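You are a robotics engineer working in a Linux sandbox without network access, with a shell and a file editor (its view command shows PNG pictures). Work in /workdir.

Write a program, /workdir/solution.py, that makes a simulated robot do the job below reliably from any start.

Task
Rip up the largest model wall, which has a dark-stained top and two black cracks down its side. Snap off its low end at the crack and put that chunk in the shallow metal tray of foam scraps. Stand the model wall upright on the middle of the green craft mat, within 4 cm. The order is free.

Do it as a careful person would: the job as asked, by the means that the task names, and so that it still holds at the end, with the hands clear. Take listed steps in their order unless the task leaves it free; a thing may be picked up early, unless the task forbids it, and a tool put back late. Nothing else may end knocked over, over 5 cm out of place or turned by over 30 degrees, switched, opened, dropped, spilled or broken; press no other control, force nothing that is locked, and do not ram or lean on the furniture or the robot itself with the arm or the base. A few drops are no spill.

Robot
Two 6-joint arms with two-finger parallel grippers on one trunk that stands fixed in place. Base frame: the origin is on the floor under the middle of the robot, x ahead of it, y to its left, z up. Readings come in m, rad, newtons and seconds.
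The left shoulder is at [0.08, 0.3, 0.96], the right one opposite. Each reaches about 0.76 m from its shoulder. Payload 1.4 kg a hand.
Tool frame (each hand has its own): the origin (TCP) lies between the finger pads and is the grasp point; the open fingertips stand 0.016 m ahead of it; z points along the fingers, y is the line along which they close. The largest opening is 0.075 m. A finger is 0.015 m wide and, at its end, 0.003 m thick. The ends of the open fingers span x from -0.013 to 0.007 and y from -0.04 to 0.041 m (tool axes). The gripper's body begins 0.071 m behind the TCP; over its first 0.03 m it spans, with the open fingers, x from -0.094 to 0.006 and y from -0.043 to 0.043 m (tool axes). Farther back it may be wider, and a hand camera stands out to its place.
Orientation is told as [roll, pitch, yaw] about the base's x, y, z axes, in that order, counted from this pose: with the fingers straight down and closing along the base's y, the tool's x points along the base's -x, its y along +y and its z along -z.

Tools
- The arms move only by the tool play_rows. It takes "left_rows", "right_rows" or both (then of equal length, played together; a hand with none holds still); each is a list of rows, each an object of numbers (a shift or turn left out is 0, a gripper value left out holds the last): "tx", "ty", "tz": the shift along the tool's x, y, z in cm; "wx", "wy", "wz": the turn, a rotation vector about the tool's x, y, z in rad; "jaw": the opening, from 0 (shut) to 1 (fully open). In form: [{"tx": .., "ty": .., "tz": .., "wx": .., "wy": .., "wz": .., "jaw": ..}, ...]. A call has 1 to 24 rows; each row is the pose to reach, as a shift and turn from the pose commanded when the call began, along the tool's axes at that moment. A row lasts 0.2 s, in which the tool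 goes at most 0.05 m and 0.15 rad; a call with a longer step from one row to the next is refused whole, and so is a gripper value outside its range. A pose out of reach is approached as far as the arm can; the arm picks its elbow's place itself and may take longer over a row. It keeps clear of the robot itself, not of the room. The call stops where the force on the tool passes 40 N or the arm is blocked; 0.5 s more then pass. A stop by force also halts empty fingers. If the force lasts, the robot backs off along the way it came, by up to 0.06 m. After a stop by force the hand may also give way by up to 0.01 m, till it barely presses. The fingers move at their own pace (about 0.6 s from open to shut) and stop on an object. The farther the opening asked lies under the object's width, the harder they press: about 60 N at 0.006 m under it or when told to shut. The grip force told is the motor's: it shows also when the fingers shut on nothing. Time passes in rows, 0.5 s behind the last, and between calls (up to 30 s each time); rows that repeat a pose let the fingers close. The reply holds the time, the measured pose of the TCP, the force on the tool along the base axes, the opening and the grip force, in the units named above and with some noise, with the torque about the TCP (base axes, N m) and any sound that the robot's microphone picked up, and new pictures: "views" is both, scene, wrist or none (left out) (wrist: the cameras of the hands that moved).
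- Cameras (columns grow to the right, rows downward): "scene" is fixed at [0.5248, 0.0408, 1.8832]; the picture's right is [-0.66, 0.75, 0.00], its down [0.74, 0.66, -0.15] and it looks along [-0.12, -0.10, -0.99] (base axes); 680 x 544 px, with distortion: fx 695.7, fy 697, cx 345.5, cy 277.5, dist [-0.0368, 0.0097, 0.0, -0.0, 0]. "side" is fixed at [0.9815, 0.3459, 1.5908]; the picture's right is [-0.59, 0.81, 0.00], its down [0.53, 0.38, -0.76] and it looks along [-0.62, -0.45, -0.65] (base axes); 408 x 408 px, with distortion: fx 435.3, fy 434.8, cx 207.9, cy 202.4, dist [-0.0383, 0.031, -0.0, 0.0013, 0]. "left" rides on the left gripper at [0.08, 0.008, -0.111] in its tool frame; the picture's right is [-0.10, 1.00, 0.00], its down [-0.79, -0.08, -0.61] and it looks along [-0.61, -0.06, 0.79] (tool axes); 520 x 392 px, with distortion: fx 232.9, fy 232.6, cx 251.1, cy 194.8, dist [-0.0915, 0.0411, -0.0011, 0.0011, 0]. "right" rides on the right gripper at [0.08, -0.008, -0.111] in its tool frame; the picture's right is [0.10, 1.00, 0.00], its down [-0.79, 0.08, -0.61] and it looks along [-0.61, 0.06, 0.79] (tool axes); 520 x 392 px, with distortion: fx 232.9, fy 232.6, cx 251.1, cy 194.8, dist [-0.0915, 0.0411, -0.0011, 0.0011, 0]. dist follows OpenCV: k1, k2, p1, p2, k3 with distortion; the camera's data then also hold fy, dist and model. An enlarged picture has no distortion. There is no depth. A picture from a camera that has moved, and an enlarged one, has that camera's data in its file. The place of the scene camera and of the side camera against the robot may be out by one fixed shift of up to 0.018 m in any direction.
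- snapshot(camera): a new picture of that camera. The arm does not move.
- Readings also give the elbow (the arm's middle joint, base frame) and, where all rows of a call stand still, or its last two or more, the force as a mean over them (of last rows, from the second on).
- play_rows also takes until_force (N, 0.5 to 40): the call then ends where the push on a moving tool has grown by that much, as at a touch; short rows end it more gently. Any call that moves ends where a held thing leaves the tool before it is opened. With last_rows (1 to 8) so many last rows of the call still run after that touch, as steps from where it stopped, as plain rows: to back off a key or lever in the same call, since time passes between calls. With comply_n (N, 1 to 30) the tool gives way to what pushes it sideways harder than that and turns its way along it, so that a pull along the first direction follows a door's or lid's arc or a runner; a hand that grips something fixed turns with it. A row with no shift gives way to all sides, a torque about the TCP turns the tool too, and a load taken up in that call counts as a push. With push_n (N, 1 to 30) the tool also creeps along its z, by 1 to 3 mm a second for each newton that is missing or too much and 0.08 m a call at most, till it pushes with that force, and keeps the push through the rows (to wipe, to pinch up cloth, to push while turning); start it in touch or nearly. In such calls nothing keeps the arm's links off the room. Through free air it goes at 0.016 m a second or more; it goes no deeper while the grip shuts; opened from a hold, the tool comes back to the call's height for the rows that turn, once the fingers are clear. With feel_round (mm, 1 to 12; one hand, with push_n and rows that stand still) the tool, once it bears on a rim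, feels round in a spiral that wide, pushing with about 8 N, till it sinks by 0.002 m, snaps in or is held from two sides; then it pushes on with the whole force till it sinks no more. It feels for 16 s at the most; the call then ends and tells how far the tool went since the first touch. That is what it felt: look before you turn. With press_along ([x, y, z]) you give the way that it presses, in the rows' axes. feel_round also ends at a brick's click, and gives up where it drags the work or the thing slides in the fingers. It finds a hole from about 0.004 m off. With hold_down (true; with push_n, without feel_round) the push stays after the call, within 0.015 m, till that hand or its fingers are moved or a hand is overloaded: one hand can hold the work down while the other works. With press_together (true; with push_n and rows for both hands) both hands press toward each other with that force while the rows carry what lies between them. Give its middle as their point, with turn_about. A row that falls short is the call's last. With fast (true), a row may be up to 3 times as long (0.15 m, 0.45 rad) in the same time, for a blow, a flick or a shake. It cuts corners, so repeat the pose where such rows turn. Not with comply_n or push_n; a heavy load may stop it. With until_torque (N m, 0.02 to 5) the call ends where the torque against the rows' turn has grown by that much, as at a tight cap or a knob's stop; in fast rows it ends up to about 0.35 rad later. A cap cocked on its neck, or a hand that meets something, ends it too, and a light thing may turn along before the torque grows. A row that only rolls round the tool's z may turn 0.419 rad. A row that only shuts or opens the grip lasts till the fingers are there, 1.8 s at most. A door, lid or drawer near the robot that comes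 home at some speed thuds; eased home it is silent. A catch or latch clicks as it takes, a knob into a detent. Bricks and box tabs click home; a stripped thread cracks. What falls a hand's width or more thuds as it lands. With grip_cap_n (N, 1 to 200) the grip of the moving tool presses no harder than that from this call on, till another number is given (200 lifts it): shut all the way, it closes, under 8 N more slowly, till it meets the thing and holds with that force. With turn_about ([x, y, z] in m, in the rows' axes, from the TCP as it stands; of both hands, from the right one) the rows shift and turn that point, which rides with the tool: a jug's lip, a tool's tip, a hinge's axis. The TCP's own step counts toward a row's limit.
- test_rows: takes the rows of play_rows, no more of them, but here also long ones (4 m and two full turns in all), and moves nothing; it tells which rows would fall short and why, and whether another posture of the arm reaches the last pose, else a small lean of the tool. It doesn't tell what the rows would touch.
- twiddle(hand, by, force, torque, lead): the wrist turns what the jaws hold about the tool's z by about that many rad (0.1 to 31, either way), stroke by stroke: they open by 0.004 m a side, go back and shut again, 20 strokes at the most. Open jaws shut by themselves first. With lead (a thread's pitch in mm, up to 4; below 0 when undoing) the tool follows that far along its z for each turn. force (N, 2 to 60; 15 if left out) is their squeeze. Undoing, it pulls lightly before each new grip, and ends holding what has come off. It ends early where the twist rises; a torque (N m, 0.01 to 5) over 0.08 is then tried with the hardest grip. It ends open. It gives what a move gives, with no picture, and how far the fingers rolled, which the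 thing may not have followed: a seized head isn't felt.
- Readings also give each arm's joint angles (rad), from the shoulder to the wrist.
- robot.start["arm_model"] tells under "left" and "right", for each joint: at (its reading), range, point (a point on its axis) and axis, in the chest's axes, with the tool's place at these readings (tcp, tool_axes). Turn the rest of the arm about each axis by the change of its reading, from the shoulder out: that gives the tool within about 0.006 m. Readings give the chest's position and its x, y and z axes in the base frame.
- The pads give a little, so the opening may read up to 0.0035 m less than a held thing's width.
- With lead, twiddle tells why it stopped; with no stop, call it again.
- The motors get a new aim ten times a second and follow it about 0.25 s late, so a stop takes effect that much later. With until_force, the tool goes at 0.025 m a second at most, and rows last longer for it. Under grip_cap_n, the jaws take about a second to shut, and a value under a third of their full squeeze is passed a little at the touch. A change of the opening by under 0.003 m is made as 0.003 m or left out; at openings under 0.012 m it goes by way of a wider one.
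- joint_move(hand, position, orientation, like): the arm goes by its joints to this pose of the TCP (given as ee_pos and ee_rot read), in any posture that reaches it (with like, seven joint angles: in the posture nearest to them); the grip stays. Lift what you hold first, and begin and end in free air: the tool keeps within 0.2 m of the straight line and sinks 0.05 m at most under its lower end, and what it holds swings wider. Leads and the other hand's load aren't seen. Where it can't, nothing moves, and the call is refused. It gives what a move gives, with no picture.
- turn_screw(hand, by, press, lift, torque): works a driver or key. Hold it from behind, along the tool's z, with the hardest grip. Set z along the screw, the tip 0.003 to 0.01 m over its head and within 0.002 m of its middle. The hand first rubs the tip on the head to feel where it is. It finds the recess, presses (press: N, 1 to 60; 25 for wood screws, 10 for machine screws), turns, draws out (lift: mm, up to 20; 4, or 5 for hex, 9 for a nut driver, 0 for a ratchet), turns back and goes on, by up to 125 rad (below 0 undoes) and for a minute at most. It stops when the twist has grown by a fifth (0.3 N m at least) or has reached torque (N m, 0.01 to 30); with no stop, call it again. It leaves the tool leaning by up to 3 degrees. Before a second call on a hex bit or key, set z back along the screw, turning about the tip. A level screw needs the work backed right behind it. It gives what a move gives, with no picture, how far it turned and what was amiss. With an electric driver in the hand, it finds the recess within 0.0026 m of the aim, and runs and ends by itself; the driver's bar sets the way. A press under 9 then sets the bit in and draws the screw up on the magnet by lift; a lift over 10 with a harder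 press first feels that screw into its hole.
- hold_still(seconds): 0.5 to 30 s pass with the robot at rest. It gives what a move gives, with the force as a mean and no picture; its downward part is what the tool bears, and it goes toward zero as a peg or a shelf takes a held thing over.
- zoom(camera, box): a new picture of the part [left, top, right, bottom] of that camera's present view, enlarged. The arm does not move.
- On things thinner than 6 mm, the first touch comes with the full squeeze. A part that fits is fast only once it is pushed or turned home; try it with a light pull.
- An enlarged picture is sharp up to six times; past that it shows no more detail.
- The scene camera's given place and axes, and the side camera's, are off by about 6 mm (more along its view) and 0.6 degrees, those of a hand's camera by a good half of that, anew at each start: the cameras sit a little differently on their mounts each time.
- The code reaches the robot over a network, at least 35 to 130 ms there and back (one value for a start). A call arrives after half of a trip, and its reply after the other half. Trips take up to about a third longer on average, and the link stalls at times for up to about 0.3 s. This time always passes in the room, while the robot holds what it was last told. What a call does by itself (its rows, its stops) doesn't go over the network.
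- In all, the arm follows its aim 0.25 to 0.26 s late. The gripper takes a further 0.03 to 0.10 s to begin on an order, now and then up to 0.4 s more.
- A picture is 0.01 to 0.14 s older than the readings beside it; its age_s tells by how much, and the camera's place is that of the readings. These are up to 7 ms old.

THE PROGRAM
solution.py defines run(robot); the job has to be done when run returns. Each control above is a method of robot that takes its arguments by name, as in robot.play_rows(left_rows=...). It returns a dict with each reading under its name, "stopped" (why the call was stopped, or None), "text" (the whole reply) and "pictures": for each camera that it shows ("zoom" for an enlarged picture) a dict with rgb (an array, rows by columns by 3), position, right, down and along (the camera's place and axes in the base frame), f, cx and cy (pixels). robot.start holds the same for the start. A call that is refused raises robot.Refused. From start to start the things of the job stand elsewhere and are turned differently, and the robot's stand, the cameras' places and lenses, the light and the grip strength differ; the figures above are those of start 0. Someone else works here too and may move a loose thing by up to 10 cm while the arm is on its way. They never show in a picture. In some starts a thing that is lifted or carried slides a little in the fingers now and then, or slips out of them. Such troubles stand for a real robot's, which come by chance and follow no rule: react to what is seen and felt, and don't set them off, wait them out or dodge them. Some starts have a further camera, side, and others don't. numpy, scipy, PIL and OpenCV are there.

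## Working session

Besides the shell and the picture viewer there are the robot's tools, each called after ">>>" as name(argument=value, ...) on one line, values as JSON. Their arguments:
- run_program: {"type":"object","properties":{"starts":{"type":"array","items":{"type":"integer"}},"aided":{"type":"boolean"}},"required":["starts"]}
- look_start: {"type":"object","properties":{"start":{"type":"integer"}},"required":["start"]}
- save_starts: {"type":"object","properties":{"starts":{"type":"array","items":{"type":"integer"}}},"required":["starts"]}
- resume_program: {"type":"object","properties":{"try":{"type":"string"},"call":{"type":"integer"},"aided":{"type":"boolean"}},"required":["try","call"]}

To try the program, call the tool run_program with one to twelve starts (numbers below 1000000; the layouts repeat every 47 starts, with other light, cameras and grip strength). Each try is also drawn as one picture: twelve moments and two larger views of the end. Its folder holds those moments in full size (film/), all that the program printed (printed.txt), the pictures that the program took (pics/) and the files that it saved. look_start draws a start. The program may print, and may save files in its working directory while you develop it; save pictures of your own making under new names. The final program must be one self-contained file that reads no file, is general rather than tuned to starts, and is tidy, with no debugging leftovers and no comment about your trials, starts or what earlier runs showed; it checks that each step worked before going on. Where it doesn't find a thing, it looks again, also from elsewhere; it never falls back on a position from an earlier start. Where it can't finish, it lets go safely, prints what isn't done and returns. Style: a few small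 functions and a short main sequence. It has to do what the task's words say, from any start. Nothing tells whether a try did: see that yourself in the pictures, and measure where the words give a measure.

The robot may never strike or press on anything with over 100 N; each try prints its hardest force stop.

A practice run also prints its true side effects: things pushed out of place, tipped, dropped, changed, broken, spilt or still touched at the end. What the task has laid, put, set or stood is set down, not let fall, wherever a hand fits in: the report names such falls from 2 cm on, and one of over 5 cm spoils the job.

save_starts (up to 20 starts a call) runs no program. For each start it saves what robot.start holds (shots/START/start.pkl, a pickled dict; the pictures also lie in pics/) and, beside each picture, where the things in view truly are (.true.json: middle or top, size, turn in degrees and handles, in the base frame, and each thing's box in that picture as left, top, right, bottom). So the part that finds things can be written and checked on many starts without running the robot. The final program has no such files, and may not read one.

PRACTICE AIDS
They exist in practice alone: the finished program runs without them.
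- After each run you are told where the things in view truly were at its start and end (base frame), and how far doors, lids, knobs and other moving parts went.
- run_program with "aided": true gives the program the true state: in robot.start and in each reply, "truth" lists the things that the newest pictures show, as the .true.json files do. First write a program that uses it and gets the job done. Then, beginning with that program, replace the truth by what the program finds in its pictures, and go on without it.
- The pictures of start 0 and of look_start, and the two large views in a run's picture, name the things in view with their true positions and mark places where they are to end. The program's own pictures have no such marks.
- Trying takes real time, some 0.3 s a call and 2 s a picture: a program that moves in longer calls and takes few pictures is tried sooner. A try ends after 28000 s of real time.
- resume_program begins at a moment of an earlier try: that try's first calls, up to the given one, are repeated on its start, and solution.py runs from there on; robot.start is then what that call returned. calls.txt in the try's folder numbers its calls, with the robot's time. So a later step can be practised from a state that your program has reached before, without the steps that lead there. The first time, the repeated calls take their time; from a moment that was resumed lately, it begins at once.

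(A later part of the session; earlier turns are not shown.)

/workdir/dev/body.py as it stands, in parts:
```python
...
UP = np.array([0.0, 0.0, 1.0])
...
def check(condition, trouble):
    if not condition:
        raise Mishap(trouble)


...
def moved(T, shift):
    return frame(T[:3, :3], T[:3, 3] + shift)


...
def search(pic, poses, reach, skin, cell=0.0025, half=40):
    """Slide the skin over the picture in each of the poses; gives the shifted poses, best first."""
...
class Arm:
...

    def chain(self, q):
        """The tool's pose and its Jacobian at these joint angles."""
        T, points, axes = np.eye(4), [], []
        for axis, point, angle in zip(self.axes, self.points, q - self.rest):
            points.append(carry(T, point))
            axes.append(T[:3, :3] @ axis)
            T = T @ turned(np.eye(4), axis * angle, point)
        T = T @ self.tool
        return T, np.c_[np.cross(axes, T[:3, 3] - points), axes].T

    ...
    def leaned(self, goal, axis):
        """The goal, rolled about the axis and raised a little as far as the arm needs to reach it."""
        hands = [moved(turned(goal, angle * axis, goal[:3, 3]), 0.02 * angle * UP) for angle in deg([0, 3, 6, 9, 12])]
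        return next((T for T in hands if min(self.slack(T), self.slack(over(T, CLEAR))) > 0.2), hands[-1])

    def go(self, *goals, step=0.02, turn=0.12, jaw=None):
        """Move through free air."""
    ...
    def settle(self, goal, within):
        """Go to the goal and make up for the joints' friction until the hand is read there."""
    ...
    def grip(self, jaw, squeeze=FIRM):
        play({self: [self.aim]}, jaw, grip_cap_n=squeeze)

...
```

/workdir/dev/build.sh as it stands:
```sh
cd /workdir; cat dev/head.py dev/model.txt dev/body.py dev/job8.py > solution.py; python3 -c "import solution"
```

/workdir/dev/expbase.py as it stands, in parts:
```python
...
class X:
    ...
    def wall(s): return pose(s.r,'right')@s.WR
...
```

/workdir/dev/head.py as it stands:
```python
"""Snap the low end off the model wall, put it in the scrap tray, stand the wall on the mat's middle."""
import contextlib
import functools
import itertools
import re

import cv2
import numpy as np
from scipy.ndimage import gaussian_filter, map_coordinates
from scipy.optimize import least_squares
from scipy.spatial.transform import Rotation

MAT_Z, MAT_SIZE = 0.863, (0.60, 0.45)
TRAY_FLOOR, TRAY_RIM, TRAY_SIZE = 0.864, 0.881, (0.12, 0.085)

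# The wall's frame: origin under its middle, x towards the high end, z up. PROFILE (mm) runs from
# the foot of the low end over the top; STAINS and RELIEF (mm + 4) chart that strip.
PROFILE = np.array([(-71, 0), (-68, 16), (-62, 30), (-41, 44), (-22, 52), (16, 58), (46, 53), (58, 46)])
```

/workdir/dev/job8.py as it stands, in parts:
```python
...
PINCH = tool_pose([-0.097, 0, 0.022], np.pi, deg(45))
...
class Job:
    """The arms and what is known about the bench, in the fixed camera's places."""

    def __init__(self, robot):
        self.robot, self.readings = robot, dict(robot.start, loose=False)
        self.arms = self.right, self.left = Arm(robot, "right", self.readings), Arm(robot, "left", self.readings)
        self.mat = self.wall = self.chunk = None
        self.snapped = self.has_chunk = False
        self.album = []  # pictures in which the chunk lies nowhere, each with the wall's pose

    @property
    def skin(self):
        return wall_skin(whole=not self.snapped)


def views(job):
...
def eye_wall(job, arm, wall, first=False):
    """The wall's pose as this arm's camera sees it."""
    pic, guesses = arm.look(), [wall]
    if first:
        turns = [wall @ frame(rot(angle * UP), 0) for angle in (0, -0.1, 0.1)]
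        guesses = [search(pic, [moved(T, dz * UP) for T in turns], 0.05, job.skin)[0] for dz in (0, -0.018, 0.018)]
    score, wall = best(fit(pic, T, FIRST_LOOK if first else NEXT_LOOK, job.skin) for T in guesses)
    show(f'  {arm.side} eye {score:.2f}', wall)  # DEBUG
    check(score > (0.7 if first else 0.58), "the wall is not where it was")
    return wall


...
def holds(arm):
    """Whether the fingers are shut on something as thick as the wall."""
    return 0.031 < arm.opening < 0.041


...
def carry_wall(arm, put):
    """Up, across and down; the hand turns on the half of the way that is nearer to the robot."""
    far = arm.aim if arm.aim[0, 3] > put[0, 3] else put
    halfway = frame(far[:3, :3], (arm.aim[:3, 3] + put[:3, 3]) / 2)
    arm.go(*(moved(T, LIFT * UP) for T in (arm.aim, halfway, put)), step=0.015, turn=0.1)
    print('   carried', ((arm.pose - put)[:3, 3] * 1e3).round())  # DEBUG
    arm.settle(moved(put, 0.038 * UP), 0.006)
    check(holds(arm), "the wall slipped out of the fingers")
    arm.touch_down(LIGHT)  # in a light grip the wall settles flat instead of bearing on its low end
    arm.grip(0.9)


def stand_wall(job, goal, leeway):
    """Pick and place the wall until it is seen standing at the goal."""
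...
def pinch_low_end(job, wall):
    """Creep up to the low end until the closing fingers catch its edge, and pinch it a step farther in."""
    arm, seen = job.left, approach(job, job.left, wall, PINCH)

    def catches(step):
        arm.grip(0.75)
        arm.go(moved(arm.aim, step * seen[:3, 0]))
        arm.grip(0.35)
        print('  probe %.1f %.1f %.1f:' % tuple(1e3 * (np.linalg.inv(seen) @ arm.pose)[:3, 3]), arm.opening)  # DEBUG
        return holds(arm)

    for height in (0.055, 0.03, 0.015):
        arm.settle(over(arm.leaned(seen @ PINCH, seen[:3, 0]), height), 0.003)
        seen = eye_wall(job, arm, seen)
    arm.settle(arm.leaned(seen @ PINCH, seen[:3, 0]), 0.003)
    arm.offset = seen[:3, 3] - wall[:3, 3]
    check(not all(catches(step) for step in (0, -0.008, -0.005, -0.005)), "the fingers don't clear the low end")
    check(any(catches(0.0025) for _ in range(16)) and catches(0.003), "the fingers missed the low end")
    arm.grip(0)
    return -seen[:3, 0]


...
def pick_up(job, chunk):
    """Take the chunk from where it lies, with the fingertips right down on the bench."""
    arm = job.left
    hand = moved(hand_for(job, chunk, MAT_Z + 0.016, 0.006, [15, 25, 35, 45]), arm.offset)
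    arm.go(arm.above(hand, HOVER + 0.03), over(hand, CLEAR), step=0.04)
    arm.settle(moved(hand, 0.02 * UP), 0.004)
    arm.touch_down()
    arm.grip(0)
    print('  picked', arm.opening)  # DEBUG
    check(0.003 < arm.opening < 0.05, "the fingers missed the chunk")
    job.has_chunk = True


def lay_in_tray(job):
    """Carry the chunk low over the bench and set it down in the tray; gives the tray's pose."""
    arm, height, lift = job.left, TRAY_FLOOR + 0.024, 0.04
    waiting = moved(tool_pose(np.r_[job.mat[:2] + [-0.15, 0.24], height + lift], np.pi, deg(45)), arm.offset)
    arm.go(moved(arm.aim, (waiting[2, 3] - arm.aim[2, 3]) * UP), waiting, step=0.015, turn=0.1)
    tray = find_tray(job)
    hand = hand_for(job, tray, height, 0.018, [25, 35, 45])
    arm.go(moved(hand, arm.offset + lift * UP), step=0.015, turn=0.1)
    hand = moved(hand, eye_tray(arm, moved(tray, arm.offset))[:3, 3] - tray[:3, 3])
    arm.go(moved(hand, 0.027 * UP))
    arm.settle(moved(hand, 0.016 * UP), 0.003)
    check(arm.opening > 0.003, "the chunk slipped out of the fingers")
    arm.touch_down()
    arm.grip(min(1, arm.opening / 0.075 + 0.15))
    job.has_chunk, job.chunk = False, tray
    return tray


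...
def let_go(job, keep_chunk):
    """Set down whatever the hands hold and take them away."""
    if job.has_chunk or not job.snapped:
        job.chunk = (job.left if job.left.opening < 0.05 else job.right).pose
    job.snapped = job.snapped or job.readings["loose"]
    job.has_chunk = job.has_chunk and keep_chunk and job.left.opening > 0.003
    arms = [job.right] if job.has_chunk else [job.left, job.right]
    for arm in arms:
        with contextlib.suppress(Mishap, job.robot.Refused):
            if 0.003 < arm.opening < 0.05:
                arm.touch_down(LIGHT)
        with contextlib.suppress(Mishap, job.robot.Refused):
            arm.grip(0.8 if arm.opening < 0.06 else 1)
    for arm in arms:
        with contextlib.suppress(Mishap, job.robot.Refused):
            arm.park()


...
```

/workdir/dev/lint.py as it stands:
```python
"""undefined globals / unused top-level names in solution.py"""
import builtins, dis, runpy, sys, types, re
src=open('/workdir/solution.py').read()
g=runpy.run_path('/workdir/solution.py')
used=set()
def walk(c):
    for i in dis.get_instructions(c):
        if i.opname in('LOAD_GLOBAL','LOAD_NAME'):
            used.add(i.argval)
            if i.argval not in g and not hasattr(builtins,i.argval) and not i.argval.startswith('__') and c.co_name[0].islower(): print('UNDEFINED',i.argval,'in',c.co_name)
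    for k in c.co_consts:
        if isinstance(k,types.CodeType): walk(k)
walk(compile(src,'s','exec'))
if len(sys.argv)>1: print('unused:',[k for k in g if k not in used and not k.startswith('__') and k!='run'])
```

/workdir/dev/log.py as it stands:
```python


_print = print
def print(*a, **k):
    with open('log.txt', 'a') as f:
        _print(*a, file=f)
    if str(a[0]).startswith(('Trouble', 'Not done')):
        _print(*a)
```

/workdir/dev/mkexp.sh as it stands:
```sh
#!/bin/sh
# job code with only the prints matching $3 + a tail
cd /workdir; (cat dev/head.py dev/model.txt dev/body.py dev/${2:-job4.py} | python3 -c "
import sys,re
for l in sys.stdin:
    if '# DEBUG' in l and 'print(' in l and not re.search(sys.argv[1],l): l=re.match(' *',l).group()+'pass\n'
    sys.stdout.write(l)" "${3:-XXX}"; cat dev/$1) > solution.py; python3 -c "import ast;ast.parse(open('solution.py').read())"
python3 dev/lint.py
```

```bash
cd /workdir && python3 - <<'E'
j=open('dev/job8.py').read(); b=open('dev/body.py').read()
def sub(a,c):
    global j
    assert j.count(a)==1,(a,j.count(a)); j=j.replace(a,c)
def bsub(a,c):
    global b
    assert b.count(a)==1,(a,b.count(a)); b=b.replace(a,c)
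sub('''        guesses = [search(pic, [moved(T, dz * UP) for T in turns], 0.05, job.skin)[0] for dz in (0, -0.018, 0.018)]
''','''        shifts = [along * wall[:3, 0] + up * UP for along in (0, -0.03, 0.03) for up in (0, -0.018, 0.018)]
        guesses = [search(pic, [moved(T, shift) for T in turns], 0.05, job.skin)[0] for shift in shifts]
''')
sub("return 0.031 < arm.opening < 0.041","return 0.0325 < arm.opening < 0.041")
sub('''        arm.grip(0.75)
        arm.go(moved(arm.aim, step * seen[:3, 0]))
        arm.grip(0.35)
''','''        arm.grip(0.9)
        arm.go(moved(arm.aim, step * seen[:3, 0] + 0.5 * (pinch - arm.pose)[2, 3] * UP))
        arm.grip(0.39)
''')
sub('''    arm.settle(arm.leaned(seen @ PINCH, seen[:3, 0]), 0.003)
''','''    pinch = arm.leaned(seen @ PINCH, seen[:3, 0])
    arm.settle(pinch, 0.003)
''')
sub('''check(arm.opening > 0.003, "the chunk slipped''','''check(arm.laden, "the chunk slipped''')
sub("check(0.003 < arm.opening < 0.05, \"the fingers missed the chunk\")","check(arm.laden and arm.opening < 0.05, \"the fingers missed the chunk\")")
sub("keep_chunk and job.left.opening > 0.003","keep_chunk and job.left.laden")
sub("            if 0.003 < arm.opening < 0.05:\n","            if arm.laden:\n")
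bsub('''    def chain(self, q):''','''    @property
    def laden(self):
        return self.opening > 0.003 and self.readings[self.side + "_finger_force"] > 3

    def chain(self, q):''')
open('dev/job8.py','w').write(j); open('dev/body.py','w').write(b)
E
sh dev/mkexp.sh log.py job8.py '.'
```

```text
(no output)
```

>>> run_program(starts=[113,115,116,117,118,119,120,121])

```text
start 113: the program ran to its end; ended at 209 s after 149 calls; force stops 0; side effects: none; picture: runs/069_start113/film.png
truly, at the start (base frame, m): cracked wall end middle [0.571, -0.092, 0.88], turned -100.0 degrees; scrap tray middle [0.59, 0.193, 0.871], turned -81.0 degrees; model wall middle [0.56, -0.155, 0.895], turned -100.0 degrees; middle of the craft mat top [0.662, -0.204, 0.863], turned 90.0 degrees; red paint brush middle [0.459, -0.182, 0.867], turned 91.0 degrees; black paint bottle middle [0.5, 0.3, 0.909], turned 65.0 degrees; dryer heat switch middle [0.581, -0.374, 0.902], slid to 0.01 (shut 0.0, open 0.02); lid middle [0.5, 0.3, 0.953], turned 65.0 degrees; white paint bottle middle [0.508, 0.358, 0.909], turned 77.0 degrees; lid middle [0.508, 0.358, 0.953], turned 77.0 degrees; grey paint bottle middle [0.5, 0.416, 0.909], turned 89.0 degrees; dryer speed switch middle [0.587, -0.426, 0.91], slid to 0.0 (shut 0.0, open 0.02); lid middle [0.5, 0.416, 0.953], turned 89.0 degrees; umber paint bottle middle [0.508, 0.474, 0.909], turned 101.0 degrees; foam offcut middle [0.566, 0.22, 0.869], turned -171.0 degrees; lid middle [0.508, 0.474, 0.953], turned 101.0 degrees
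truly, at the end (base frame, m): cracked wall end middle [0.579, 0.197, 0.881], turned -20.0 degrees; scrap tray middle [0.59, 0.193, 0.871], turned -81.0 degrees; model wall middle [0.668, -0.188, 0.895], turned 179.0 degrees; middle of the craft mat top [0.662, -0.204, 0.863], turned 90.0 degrees; lid middle [0.508, 0.358, 0.953], turned 77.0 degrees; lid middle [0.5, 0.416, 0.953], turned 89.0 degrees; lid middle [0.5, 0.3, 0.953], turned 65.0 degrees; white paint bottle middle [0.508, 0.358, 0.909], turned 77.0 degrees; grey paint bottle middle [0.5, 0.416, 0.909], turned 89.0 degrees; black paint bottle middle [0.5, 0.3, 0.909], turned 65.0 degrees; lid middle [0.508, 0.474, 0.953], turned 101.0 degrees; umber paint bottle middle [0.508, 0.474, 0.909], turned 101.0 degrees; red paint brush middle [0.459, -0.182, 0.867], turned 91.0 degrees; ochre paint bottle middle [0.5, 0.532, 0.909], turned 113.0 degrees; dryer heat switch middle [0.581, -0.374, 0.902], slid to 0.01 (shut 0.0, open 0.02); dryer speed switch middle [0.587, -0.426, 0.91], slid to 0.0 (shut 0.0, open 0.02)
truly, parts that move: dryer heat switch slides from 0 (shut) to 20 (open) mm: 10 at the start, 10 to 10 on the way, 10 at the end; dryer speed switch slides from 0 (shut) to 20 (open) mm: 0 at the start, 0 to 0 on the way, 0 at the end
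Trouble: the arm was stopped: stopped in row 4 (right hand): the held thing left the tool; the commanded pose is now the measured one

start 115: the program ran to its end; ended at 184 s after 139 calls; force stops 0; side effects: none; picture: runs/069_start115/film.png
truly, at the start (base frame, m): cracked wall end middle [0.439, -0.07, 0.88], turned -14.0 degrees; scrap tray middle [0.41, 0.243, 0.871], turned 161.0 degrees; model wall middle [0.501, -0.086, 0.895], turned -14.0 degrees; middle of the craft mat top [0.562, -0.154, 0.863], turned 90.0 degrees; foam offcut middle [0.376, 0.266, 0.869], turned 71.0 degrees; dryer speed switch middle [0.487, -0.376, 0.91], slid to 0.0 (shut 0.0, open 0.02); black paint bottle middle [0.4, 0.35, 0.909], turned 65.0 degrees; foam offcut middle [0.44, 0.222, 0.869], turned 71.0 degrees; foam offcut middle [0.445, 0.252, 0.869], turned 71.0 degrees; lid middle [0.4, 0.35, 0.953], turned 65.0 degrees; hair dryer middle [0.537, -0.369, 0.9], turned 6.0 degrees; red paint brush middle [0.359, -0.132, 0.867], turned 91.0 degrees; white paint bottle middle [0.408, 0.408, 0.909], turned 77.0 degrees; lid middle [0.408, 0.408, 0.953], turned 77.0 degrees; long palette middle [0.443, 0.084, 0.864], turned 90.0 degrees; craft mat middle [0.562, -0.154, 0.861], turned 90.0 degrees
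truly, at the end (base frame, m): cracked wall end middle [0.403, 0.246, 0.881], turned -23.0 degrees; scrap tray middle [0.41, 0.243, 0.871], turned 161.0 degrees; model wall middle [0.557, -0.157, 0.895], turned -176.0 degrees; middle of the craft mat top [0.562, -0.154, 0.863], turned 90.0 degrees; lid middle [0.4, 0.35, 0.953], turned 65.0 degrees; lid middle [0.408, 0.408, 0.953], turned 77.0 degrees; black paint bottle middle [0.4, 0.35, 0.909], turned 65.0 degrees; lid middle [0.4, 0.466, 0.953], turned 89.0 degrees; white paint bottle middle [0.408, 0.408, 0.909], turned 77.0 degrees; grey paint bottle middle [0.4, 0.466, 0.909], turned 89.0 degrees; foam offcut middle [0.376, 0.266, 0.869], turned 71.0 degrees; lid middle [0.408, 0.524, 0.953], turned 101.0 degrees; dryer speed switch middle [0.487, -0.376, 0.91], slid to 0.0 (shut 0.0, open 0.02); dryer heat switch middle [0.481, -0.324, 0.902], slid to 0.01 (shut 0.0, open 0.02); umber paint bottle middle [0.408, 0.524, 0.909], turned 101.0 degrees; foam offcut middle [0.445, 0.252, 0.869], turned 71.0 degrees
truly, parts that move: dryer speed switch slides from 0 (shut) to 20 (open) mm: 0 at the start, 0 to 0 on the way, 0 at the end; dryer heat switch slides from 0 (shut) to 20 (open) mm: 10 at the start, 10 to 10 on the way, 10 at the end

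start 116: the program ran to its end; ended at 200 s after 134 calls; force stops 0; side effects: none; picture: runs/069_start116/film.png
truly, at the start (base frame, m): cracked wall end middle [0.501, -0.209, 0.88], turned 71.0 degrees; scrap tray middle [0.547, 0.146, 0.871], turned -173.0 degrees; model wall middle [0.522, -0.148, 0.895], turned 71.0 degrees; middle of the craft mat top [0.662, -0.254, 0.863], turned 90.0 degrees; red paint brush middle [0.459, -0.232, 0.867], turned 91.0 degrees; black paint bottle middle [0.5, 0.25, 0.909], turned 65.0 degrees; white paint bottle middle [0.508, 0.308, 0.909], turned 77.0 degrees; grey paint bottle middle [0.5, 0.366, 0.909], turned 89.0 degrees; lid middle [0.5, 0.25, 0.953], turned 65.0 degrees; lid middle [0.508, 0.308, 0.953], turned 77.0 degrees; lid middle [0.5, 0.366, 0.953], turned 89.0 degrees; dryer heat switch middle [0.581, -0.424, 0.902], slid to 0.01 (shut 0.0, open 0.02); umber paint bottle middle [0.508, 0.424, 0.909], turned 101.0 degrees; lid middle [0.508, 0.424, 0.953], turned 101.0 degrees; foam offcut middle [0.506, 0.152, 0.869], turned 97.0 degrees; dryer speed switch middle [0.587, -0.476, 0.91], slid to 0.0 (shut 0.0, open 0.02)
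truly, at the end (base frame, m): cracked wall end middle [0.536, 0.144, 0.881], turned 14.0 degrees; scrap tray middle [0.547, 0.146, 0.871], turned -173.0 degrees; model wall middle [0.659, -0.255, 0.895], turned -178.0 degrees; middle of the craft mat top [0.662, -0.254, 0.863], turned 90.0 degrees; lid middle [0.5, 0.366, 0.953], turned 89.0 degrees; lid middle [0.508, 0.308, 0.953], turned 77.0 degrees; lid middle [0.508, 0.424, 0.953], turned 101.0 degrees; grey paint bottle middle [0.5, 0.366, 0.909], turned 89.0 degrees; lid middle [0.5, 0.25, 0.953], turned 65.0 degrees; lid middle [0.5, 0.482, 0.953], turned 113.0 degrees; white paint bottle middle [0.508, 0.308, 0.909], turned 77.0 degrees; umber paint bottle middle [0.508, 0.424, 0.909], turned 101.0 degrees; black paint bottle middle [0.5, 0.25, 0.909], turned 65.0 degrees; ochre paint bottle middle [0.5, 0.482, 0.909], turned 113.0 degrees; red paint brush middle [0.459, -0.232, 0.867], turned 91.0 degrees; dryer heat switch middle [0.581, -0.424, 0.902], slid to 0.01 (shut 0.0, open 0.02)
truly, parts that move: dryer heat switch slides from 0 (shut) to 20 (open) mm: 10 at the start, 10 to 10 on the way, 10 at the end; dryer speed switch slides from 0 (shut) to 20 (open) mm: 0 at the start, 0 to 0 on the way, 0 at the end

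start 117: the program ran to its end; ended at 183 s after 136 calls; force stops 0; side effects: none; picture: runs/069_start117/film.png
truly, at the start (base frame, m): cracked wall end middle [0.656, -0.075, 0.88], turned -123.0 degrees; scrap tray middle [0.495, 0.212, 0.871], turned 177.0 degrees; model wall middle [0.621, -0.129, 0.895], turned -123.0 degrees; middle of the craft mat top [0.612, -0.204, 0.863], turned 90.0 degrees; red paint brush middle [0.409, -0.182, 0.867], turned 91.0 degrees; black paint bottle middle [0.45, 0.3, 0.909], turned 65.0 degrees; lid middle [0.45, 0.3, 0.953], turned 65.0 degrees; white paint bottle middle [0.458, 0.358, 0.909], turned 77.0 degrees; foam offcut middle [0.456, 0.225, 0.869], turned 87.0 degrees; lid middle [0.458, 0.358, 0.953], turned 77.0 degrees; grey paint bottle middle [0.45, 0.416, 0.909], turned 89.0 degrees; dryer speed switch middle [0.537, -0.426, 0.91], slid to 0.0 (shut 0.0, open 0.02); lid middle [0.45, 0.416, 0.953], turned 89.0 degrees; foam offcut middle [0.526, 0.23, 0.869], turned 87.0 degrees; umber paint bottle middle [0.458, 0.474, 0.909], turned 101.0 degrees; craft mat middle [0.612, -0.204, 0.861], turned 90.0 degrees
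truly, at the end (base frame, m): cracked wall end middle [0.484, 0.213, 0.881], turned 1.0 degrees; scrap tray middle [0.495, 0.212, 0.871], turned 177.0 degrees; model wall middle [0.6, -0.197, 0.895], turned -179.0 degrees; lid middle [0.458, 0.358, 0.953], turned 77.0 degrees; lid middle [0.45, 0.3, 0.953], turned 65.0 degrees; lid middle [0.45, 0.416, 0.953], turned 89.0 degrees; white paint bottle middle [0.458, 0.358, 0.909], turned 77.0 degrees; black paint bottle middle [0.45, 0.3, 0.909], turned 65.0 degrees; grey paint bottle middle [0.45, 0.416, 0.909], turned 89.0 degrees; lid middle [0.458, 0.474, 0.953], turned 101.0 degrees; umber paint bottle middle [0.458, 0.474, 0.909], turned 101.0 degrees; lid middle [0.45, 0.532, 0.953], turned 113.0 degrees; foam offcut middle [0.456, 0.225, 0.869], turned 87.0 degrees; ochre paint bottle middle [0.45, 0.532, 0.909], turned 113.0 degrees; dryer heat switch middle [0.531, -0.374, 0.902], slid to 0.01 (shut 0.0, open 0.02); red paint brush middle [0.409, -0.182, 0.867], turned 91.0 degrees
truly, parts that move: dryer speed switch slides from 0 (shut) to 20 (open) mm: 0 at the start, 0 to 0 on the way, 0 at the end; dryer heat switch slides from 0 (shut) to 20 (open) mm: 10 at the start, 10 to 10 on the way, 10 at the end
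Trouble: the wall is not where it was

start 118: the program ran to its end; ended at 176 s after 126 calls; force stops 0; side effects: none; picture: runs/069_start118/film.png
truly, at the start (base frame, m): cracked wall end middle [0.573, -0.064, 0.88], turned -121.0 degrees; scrap tray middle [0.599, 0.257, 0.871], turned -93.0 degrees; model wall middle [0.54, -0.119, 0.895], turned -121.0 degrees; middle of the craft mat top [0.662, -0.154, 0.863], turned 90.0 degrees; red paint brush middle [0.459, -0.132, 0.867], turned 91.0 degrees; dryer heat switch middle [0.581, -0.324, 0.902], slid to 0.01 (shut 0.0, open 0.02); black paint bottle middle [0.5, 0.35, 0.909], turned 65.0 degrees; dryer speed switch middle [0.587, -0.376, 0.91], slid to 0.0 (shut 0.0, open 0.02); lid middle [0.5, 0.35, 0.953], turned 65.0 degrees; white paint bottle middle [0.508, 0.408, 0.909], turned 77.0 degrees; lid middle [0.508, 0.408, 0.953], turned 77.0 degrees; grey paint bottle middle [0.5, 0.466, 0.909], turned 89.0 degrees; hair dryer middle [0.637, -0.369, 0.9], turned 6.0 degrees; lid middle [0.5, 0.466, 0.953], turned 89.0 degrees; foam offcut middle [0.581, 0.288, 0.869], turned 177.0 degrees; foam offcut middle [0.586, 0.218, 0.869], turned 177.0 degrees
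truly, at the end (base frame, m): cracked wall end middle [0.594, 0.248, 0.881], turned 41.0 degrees; scrap tray middle [0.599, 0.257, 0.871], turned -92.0 degrees; model wall middle [0.662, -0.139, 0.895], turned 179.0 degrees; middle of the craft mat top [0.662, -0.154, 0.863], turned 90.0 degrees; lid middle [0.5, 0.35, 0.953], turned 65.0 degrees; lid middle [0.508, 0.408, 0.953], turned 77.0 degrees; black paint bottle middle [0.5, 0.35, 0.909], turned 65.0 degrees; lid middle [0.5, 0.466, 0.953], turned 89.0 degrees; white paint bottle middle [0.508, 0.408, 0.909], turned 77.0 degrees; grey paint bottle middle [0.5, 0.466, 0.909], turned 89.0 degrees; lid middle [0.508, 0.524, 0.953], turned 101.0 degrees; umber paint bottle middle [0.508, 0.524, 0.909], turned 101.0 degrees; lid middle [0.5, 0.582, 0.953], turned 113.0 degrees; dryer speed switch middle [0.587, -0.376, 0.91], slid to 0.0 (shut 0.0, open 0.02); dryer heat switch middle [0.581, -0.324, 0.902], slid to 0.01 (shut 0.0, open 0.02); ochre paint bottle middle [0.5, 0.582, 0.909], turned 113.0 degrees
truly, parts that move: dryer heat switch slides from 0 (shut) to 20 (open) mm: 10 at the start, 10 to 10 on the way, 10 at the end; dryer speed switch slides from 0 (shut) to 20 (open) mm: 0 at the start, 0 to 0 on the way, 0 at the end

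start 119: the program ran to its end; ended at 183 s after 132 calls; force stops 0; side effects: none; picture: runs/069_start119/film.png
truly, at the start (base frame, m): cracked wall end middle [0.403, -0.105, 0.88], turned -38.0 degrees; scrap tray middle [0.481, 0.216, 0.871], turned 5.0 degrees; model wall middle [0.454, -0.144, 0.895], turned -38.0 degrees; middle of the craft mat top [0.562, -0.204, 0.863], turned 90.0 degrees; foam offcut middle [0.445, 0.223, 0.869], turned -84.0 degrees; foam offcut middle [0.453, 0.194, 0.869], turned -85.0 degrees; black paint bottle middle [0.4, 0.3, 0.909], turned 65.0 degrees; lid middle [0.4, 0.3, 0.953], turned 65.0 degrees; foam offcut middle [0.522, 0.209, 0.869], turned -85.0 degrees; red paint brush middle [0.359, -0.182, 0.867], turned 91.0 degrees; white paint bottle middle [0.408, 0.358, 0.909], turned 77.0 degrees; foam offcut middle [0.38, 0.082, 0.861], turned 140.0 degrees; dryer speed switch middle [0.487, -0.426, 0.91], slid to 0.0 (shut 0.0, open 0.02); small model wall middle [0.52, 0.33, 0.889], turned -84.0 degrees; craft mat middle [0.562, -0.204, 0.861], turned 90.0 degrees; grey paint bottle middle [0.4, 0.416, 0.909], turned 89.0 degrees
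truly, at the end (base frame, m): cracked wall end middle [0.471, 0.218, 0.881], turned -1.0 degrees; scrap tray middle [0.482, 0.216, 0.871], turned 5.0 degrees; model wall middle [0.562, -0.198, 0.895], turned 179.0 degrees; middle of the craft mat top [0.562, -0.204, 0.863], turned 90.0 degrees; lid middle [0.408, 0.358, 0.953], turned 77.0 degrees; lid middle [0.4, 0.416, 0.953], turned 89.0 degrees; lid middle [0.4, 0.3, 0.953], turned 65.0 degrees; white paint bottle middle [0.408, 0.358, 0.909], turned 77.0 degrees; grey paint bottle middle [0.4, 0.416, 0.909], turned 89.0 degrees; lid middle [0.408, 0.474, 0.953], turned 101.0 degrees; black paint bottle middle [0.4, 0.3, 0.909], turned 65.0 degrees; umber paint bottle middle [0.408, 0.474, 0.909], turned 101.0 degrees; lid middle [0.4, 0.532, 0.953], turned 113.0 degrees; dryer heat switch middle [0.481, -0.374, 0.902], slid to 0.01 (shut 0.0, open 0.02); dryer speed switch middle [0.487, -0.426, 0.91], slid to 0.0 (shut 0.0, open 0.02); ochre paint bottle middle [0.4, 0.532, 0.909], turned 113.0 degrees
truly, parts that move: dryer speed switch slides from 0 (shut) to 20 (open) mm: 0 at the start, 0 to 0 on the way, 0 at the end; dryer heat switch slides from 0 (shut) to 20 (open) mm: 10 at the start, 10 to 10 on the way, 10 at the end

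start 120: the program ran to its end; ended at 185 s after 133 calls; force stops 0; side effects: none; picture: runs/069_start120/film.png
truly, at the start (base frame, m): cracked wall end middle [0.529, -0.113, 0.88], turned 124.0 degrees; scrap tray middle [0.445, 0.232, 0.871], turned 171.0 degrees; model wall middle [0.493, -0.059, 0.895], turned 124.0 degrees; middle of the craft mat top [0.562, -0.154, 0.863], turned 90.0 degrees; dryer heat switch middle [0.481, -0.324, 0.902], slid to 0.01 (shut 0.0, open 0.02); foam offcut middle [0.407, 0.249, 0.869], turned 81.0 degrees; black paint bottle middle [0.4, 0.35, 0.909], turned 65.0 degrees; lid middle [0.4, 0.35, 0.953], turned 65.0 degrees; hair dryer middle [0.537, -0.369, 0.9], turned 6.0 degrees; foam offcut middle [0.478, 0.247, 0.869], turned 81.0 degrees; red paint brush middle [0.359, -0.132, 0.867], turned 91.0 degrees; foam offcut middle [0.479, 0.217, 0.869], turned 81.0 degrees; white paint bottle middle [0.408, 0.408, 0.909], turned 77.0 degrees; lid middle [0.408, 0.408, 0.953], turned 77.0 degrees; craft mat middle [0.562, -0.154, 0.861], turned 90.0 degrees; long palette middle [0.443, 0.084, 0.864], turned 90.0 degrees
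truly, at the end (base frame, m): cracked wall end middle [0.458, 0.228, 0.875], turned -7.0 degrees; scrap tray middle [0.445, 0.232, 0.871], turned 171.0 degrees; model wall middle [0.564, -0.148, 0.895], turned 178.0 degrees; middle of the craft mat top [0.562, -0.154, 0.863], turned 90.0 degrees; lid middle [0.4, 0.35, 0.953], turned 65.0 degrees; lid middle [0.408, 0.408, 0.953], turned 77.0 degrees; black paint bottle middle [0.4, 0.35, 0.909], turned 65.0 degrees; lid middle [0.4, 0.466, 0.953], turned 89.0 degrees; white paint bottle middle [0.408, 0.408, 0.909], turned 77.0 degrees; grey paint bottle middle [0.4, 0.466, 0.909], turned 89.0 degrees; lid middle [0.408, 0.524, 0.953], turned 101.0 degrees; foam offcut middle [0.408, 0.249, 0.869], turned 81.0 degrees; dryer speed switch middle [0.487, -0.376, 0.91], slid to 0.0 (shut 0.0, open 0.02); dryer heat switch middle [0.481, -0.324, 0.902], slid to 0.01 (shut 0.0, open 0.02); umber paint bottle middle [0.408, 0.524, 0.909], turned 101.0 degrees; foam offcut middle [0.48, 0.247, 0.87], turned 80.0 degrees
truly, parts that move: dryer heat switch slides from 0 (shut) to 20 (open) mm: 10 at the start, 10 to 10 on the way, 10 at the end; dryer speed switch slides from 0 (shut) to 20 (open) mm: 0 at the start, 0 to 0 on the way, 0 at the end

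start 121: the program ran to its end; ended at 208 s after 154 calls; force stops 0; side effects: none; picture: runs/069_start121/film.png
truly, at the start (base frame, m): cracked wall end middle [0.596, -0.051, 0.88], turned -110.0 degrees; scrap tray middle [0.469, 0.24, 0.871], turned 13.0 degrees; model wall middle [0.574, -0.111, 0.895], turned -110.0 degrees; middle of the craft mat top [0.562, -0.154, 0.863], turned 90.0 degrees; dryer heat switch middle [0.481, -0.324, 0.902], slid to 0.01 (shut 0.0, open 0.02); dryer speed switch middle [0.487, -0.376, 0.91], slid to 0.0 (shut 0.0, open 0.02); foam offcut middle [0.432, 0.242, 0.869], turned -77.0 degrees; black paint bottle middle [0.4, 0.35, 0.909], turned 65.0 degrees; foam offcut middle [0.444, 0.214, 0.869], turned -77.0 degrees; lid middle [0.4, 0.35, 0.953], turned 65.0 degrees; hair dryer middle [0.537, -0.369, 0.9], turned 6.0 degrees; red paint brush middle [0.359, -0.132, 0.867], turned 91.0 degrees; white paint bottle middle [0.408, 0.408, 0.909], turned 77.0 degrees; lid middle [0.408, 0.408, 0.953], turned 77.0 degrees; foam offcut middle [0.51, 0.238, 0.869], turned -77.0 degrees; craft mat middle [0.562, -0.154, 0.861], turned 90.0 degrees
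truly, at the end (base frame, m): cracked wall end middle [0.484, 0.238, 0.869], turned 145.0 degrees; scrap tray middle [0.469, 0.24, 0.871], turned 13.0 degrees; model wall middle [0.557, -0.147, 0.895], turned -180.0 degrees; middle of the craft mat top [0.562, -0.154, 0.863], turned 90.0 degrees; lid middle [0.4, 0.35, 0.953], turned 65.0 degrees; lid middle [0.408, 0.408, 0.953], turned 77.0 degrees; black paint bottle middle [0.4, 0.35, 0.909], turned 65.0 degrees; lid middle [0.4, 0.466, 0.953], turned 89.0 degrees; white paint bottle middle [0.408, 0.408, 0.909], turned 77.0 degrees; grey paint bottle middle [0.4, 0.466, 0.909], turned 89.0 degrees; lid middle [0.408, 0.524, 0.953], turned 101.0 degrees; dryer speed switch middle [0.487, -0.376, 0.91], slid to 0.0 (shut 0.0, open 0.02); dryer heat switch middle [0.481, -0.324, 0.902], slid to 0.01 (shut 0.0, open 0.02); umber paint bottle middle [0.408, 0.524, 0.909], turned 101.0 degrees; foam offcut middle [0.433, 0.242, 0.869], turned -77.0 degrees; foam offcut middle [0.442, 0.214, 0.869], turned -80.0 degrees
truly, parts that move: dryer heat switch slides from 0 (shut) to 20 (open) mm: 10 at the start, 10 to 10 on the way, 10 at the end; dryer speed switch slides from 0 (shut) to 20 (open) mm: 0 at the start, 0 to 0 on the way, 0 at the end
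Trouble: the fingers missed the wall
```

```bash
cd /workdir && ls && ls dev && wc -l dev/head.py dev/model.txt dev/body.py dev/job8.py solution.py
```

```text
dev
pics
runs
shots
solution.py
start0
a.png
arm.py
b.png
body.py
body_v1.py
body_v2.py
body_v3.py
body_v4.py
body_v5.py
build.sh
c.png
d.png
e.png
exp1.py
exp10_tail.py
exp11_tail.py
exp12_tail.py
exp2.py
exp3.py
exp4.py
exp5.py
exp6.py
exp7.py
exp8.py
exp9.py
expbase.py
f.png
finger.py
head.py
job1.py
job2.py
job3.py
job4.py
job5.py
job6.py
job7.py
job8.py
kin.py
lint.py
log.py
mkexp.sh
mkmodel.py
model.txt
none.py
rb.py
reach.py
reach2.py
reg.pkl
rp.py
sfm.pkl
sfm.py
sheet.py
sheet0.png
sheet1.png
sheet2.png
sheet3.png
sheet4.png
sheet5.png
sheet6.png
sheet7.png
show.py
sides.py
skin.pkl
skin.py
sol_062.py
summ.py
t_chunk.py
t_chunk2.py
t_first.py
t_k.py
t_k2.py
t_lean.py
t_lean2.py
t_mat.py
t_moved.py
t_off.py
t_patch.py
t_plan.py
t_planmove.py
t_rect.py
t_rim.py
t_tips.py
t_tips2.py
t_wait.py
t_wall.py
tail.py
tmp.png
tour.py
truth.py
views.py
vision.py
x1.py
x2.py
x3.py
x4.py
x5.py
x6.py
x7.py
x8.py
x_base.py
   18 dev/head.py
   28 dev/model.txt
  450 dev/body.py
  362 dev/job8.py
  866 solution.py
 1724 total
```

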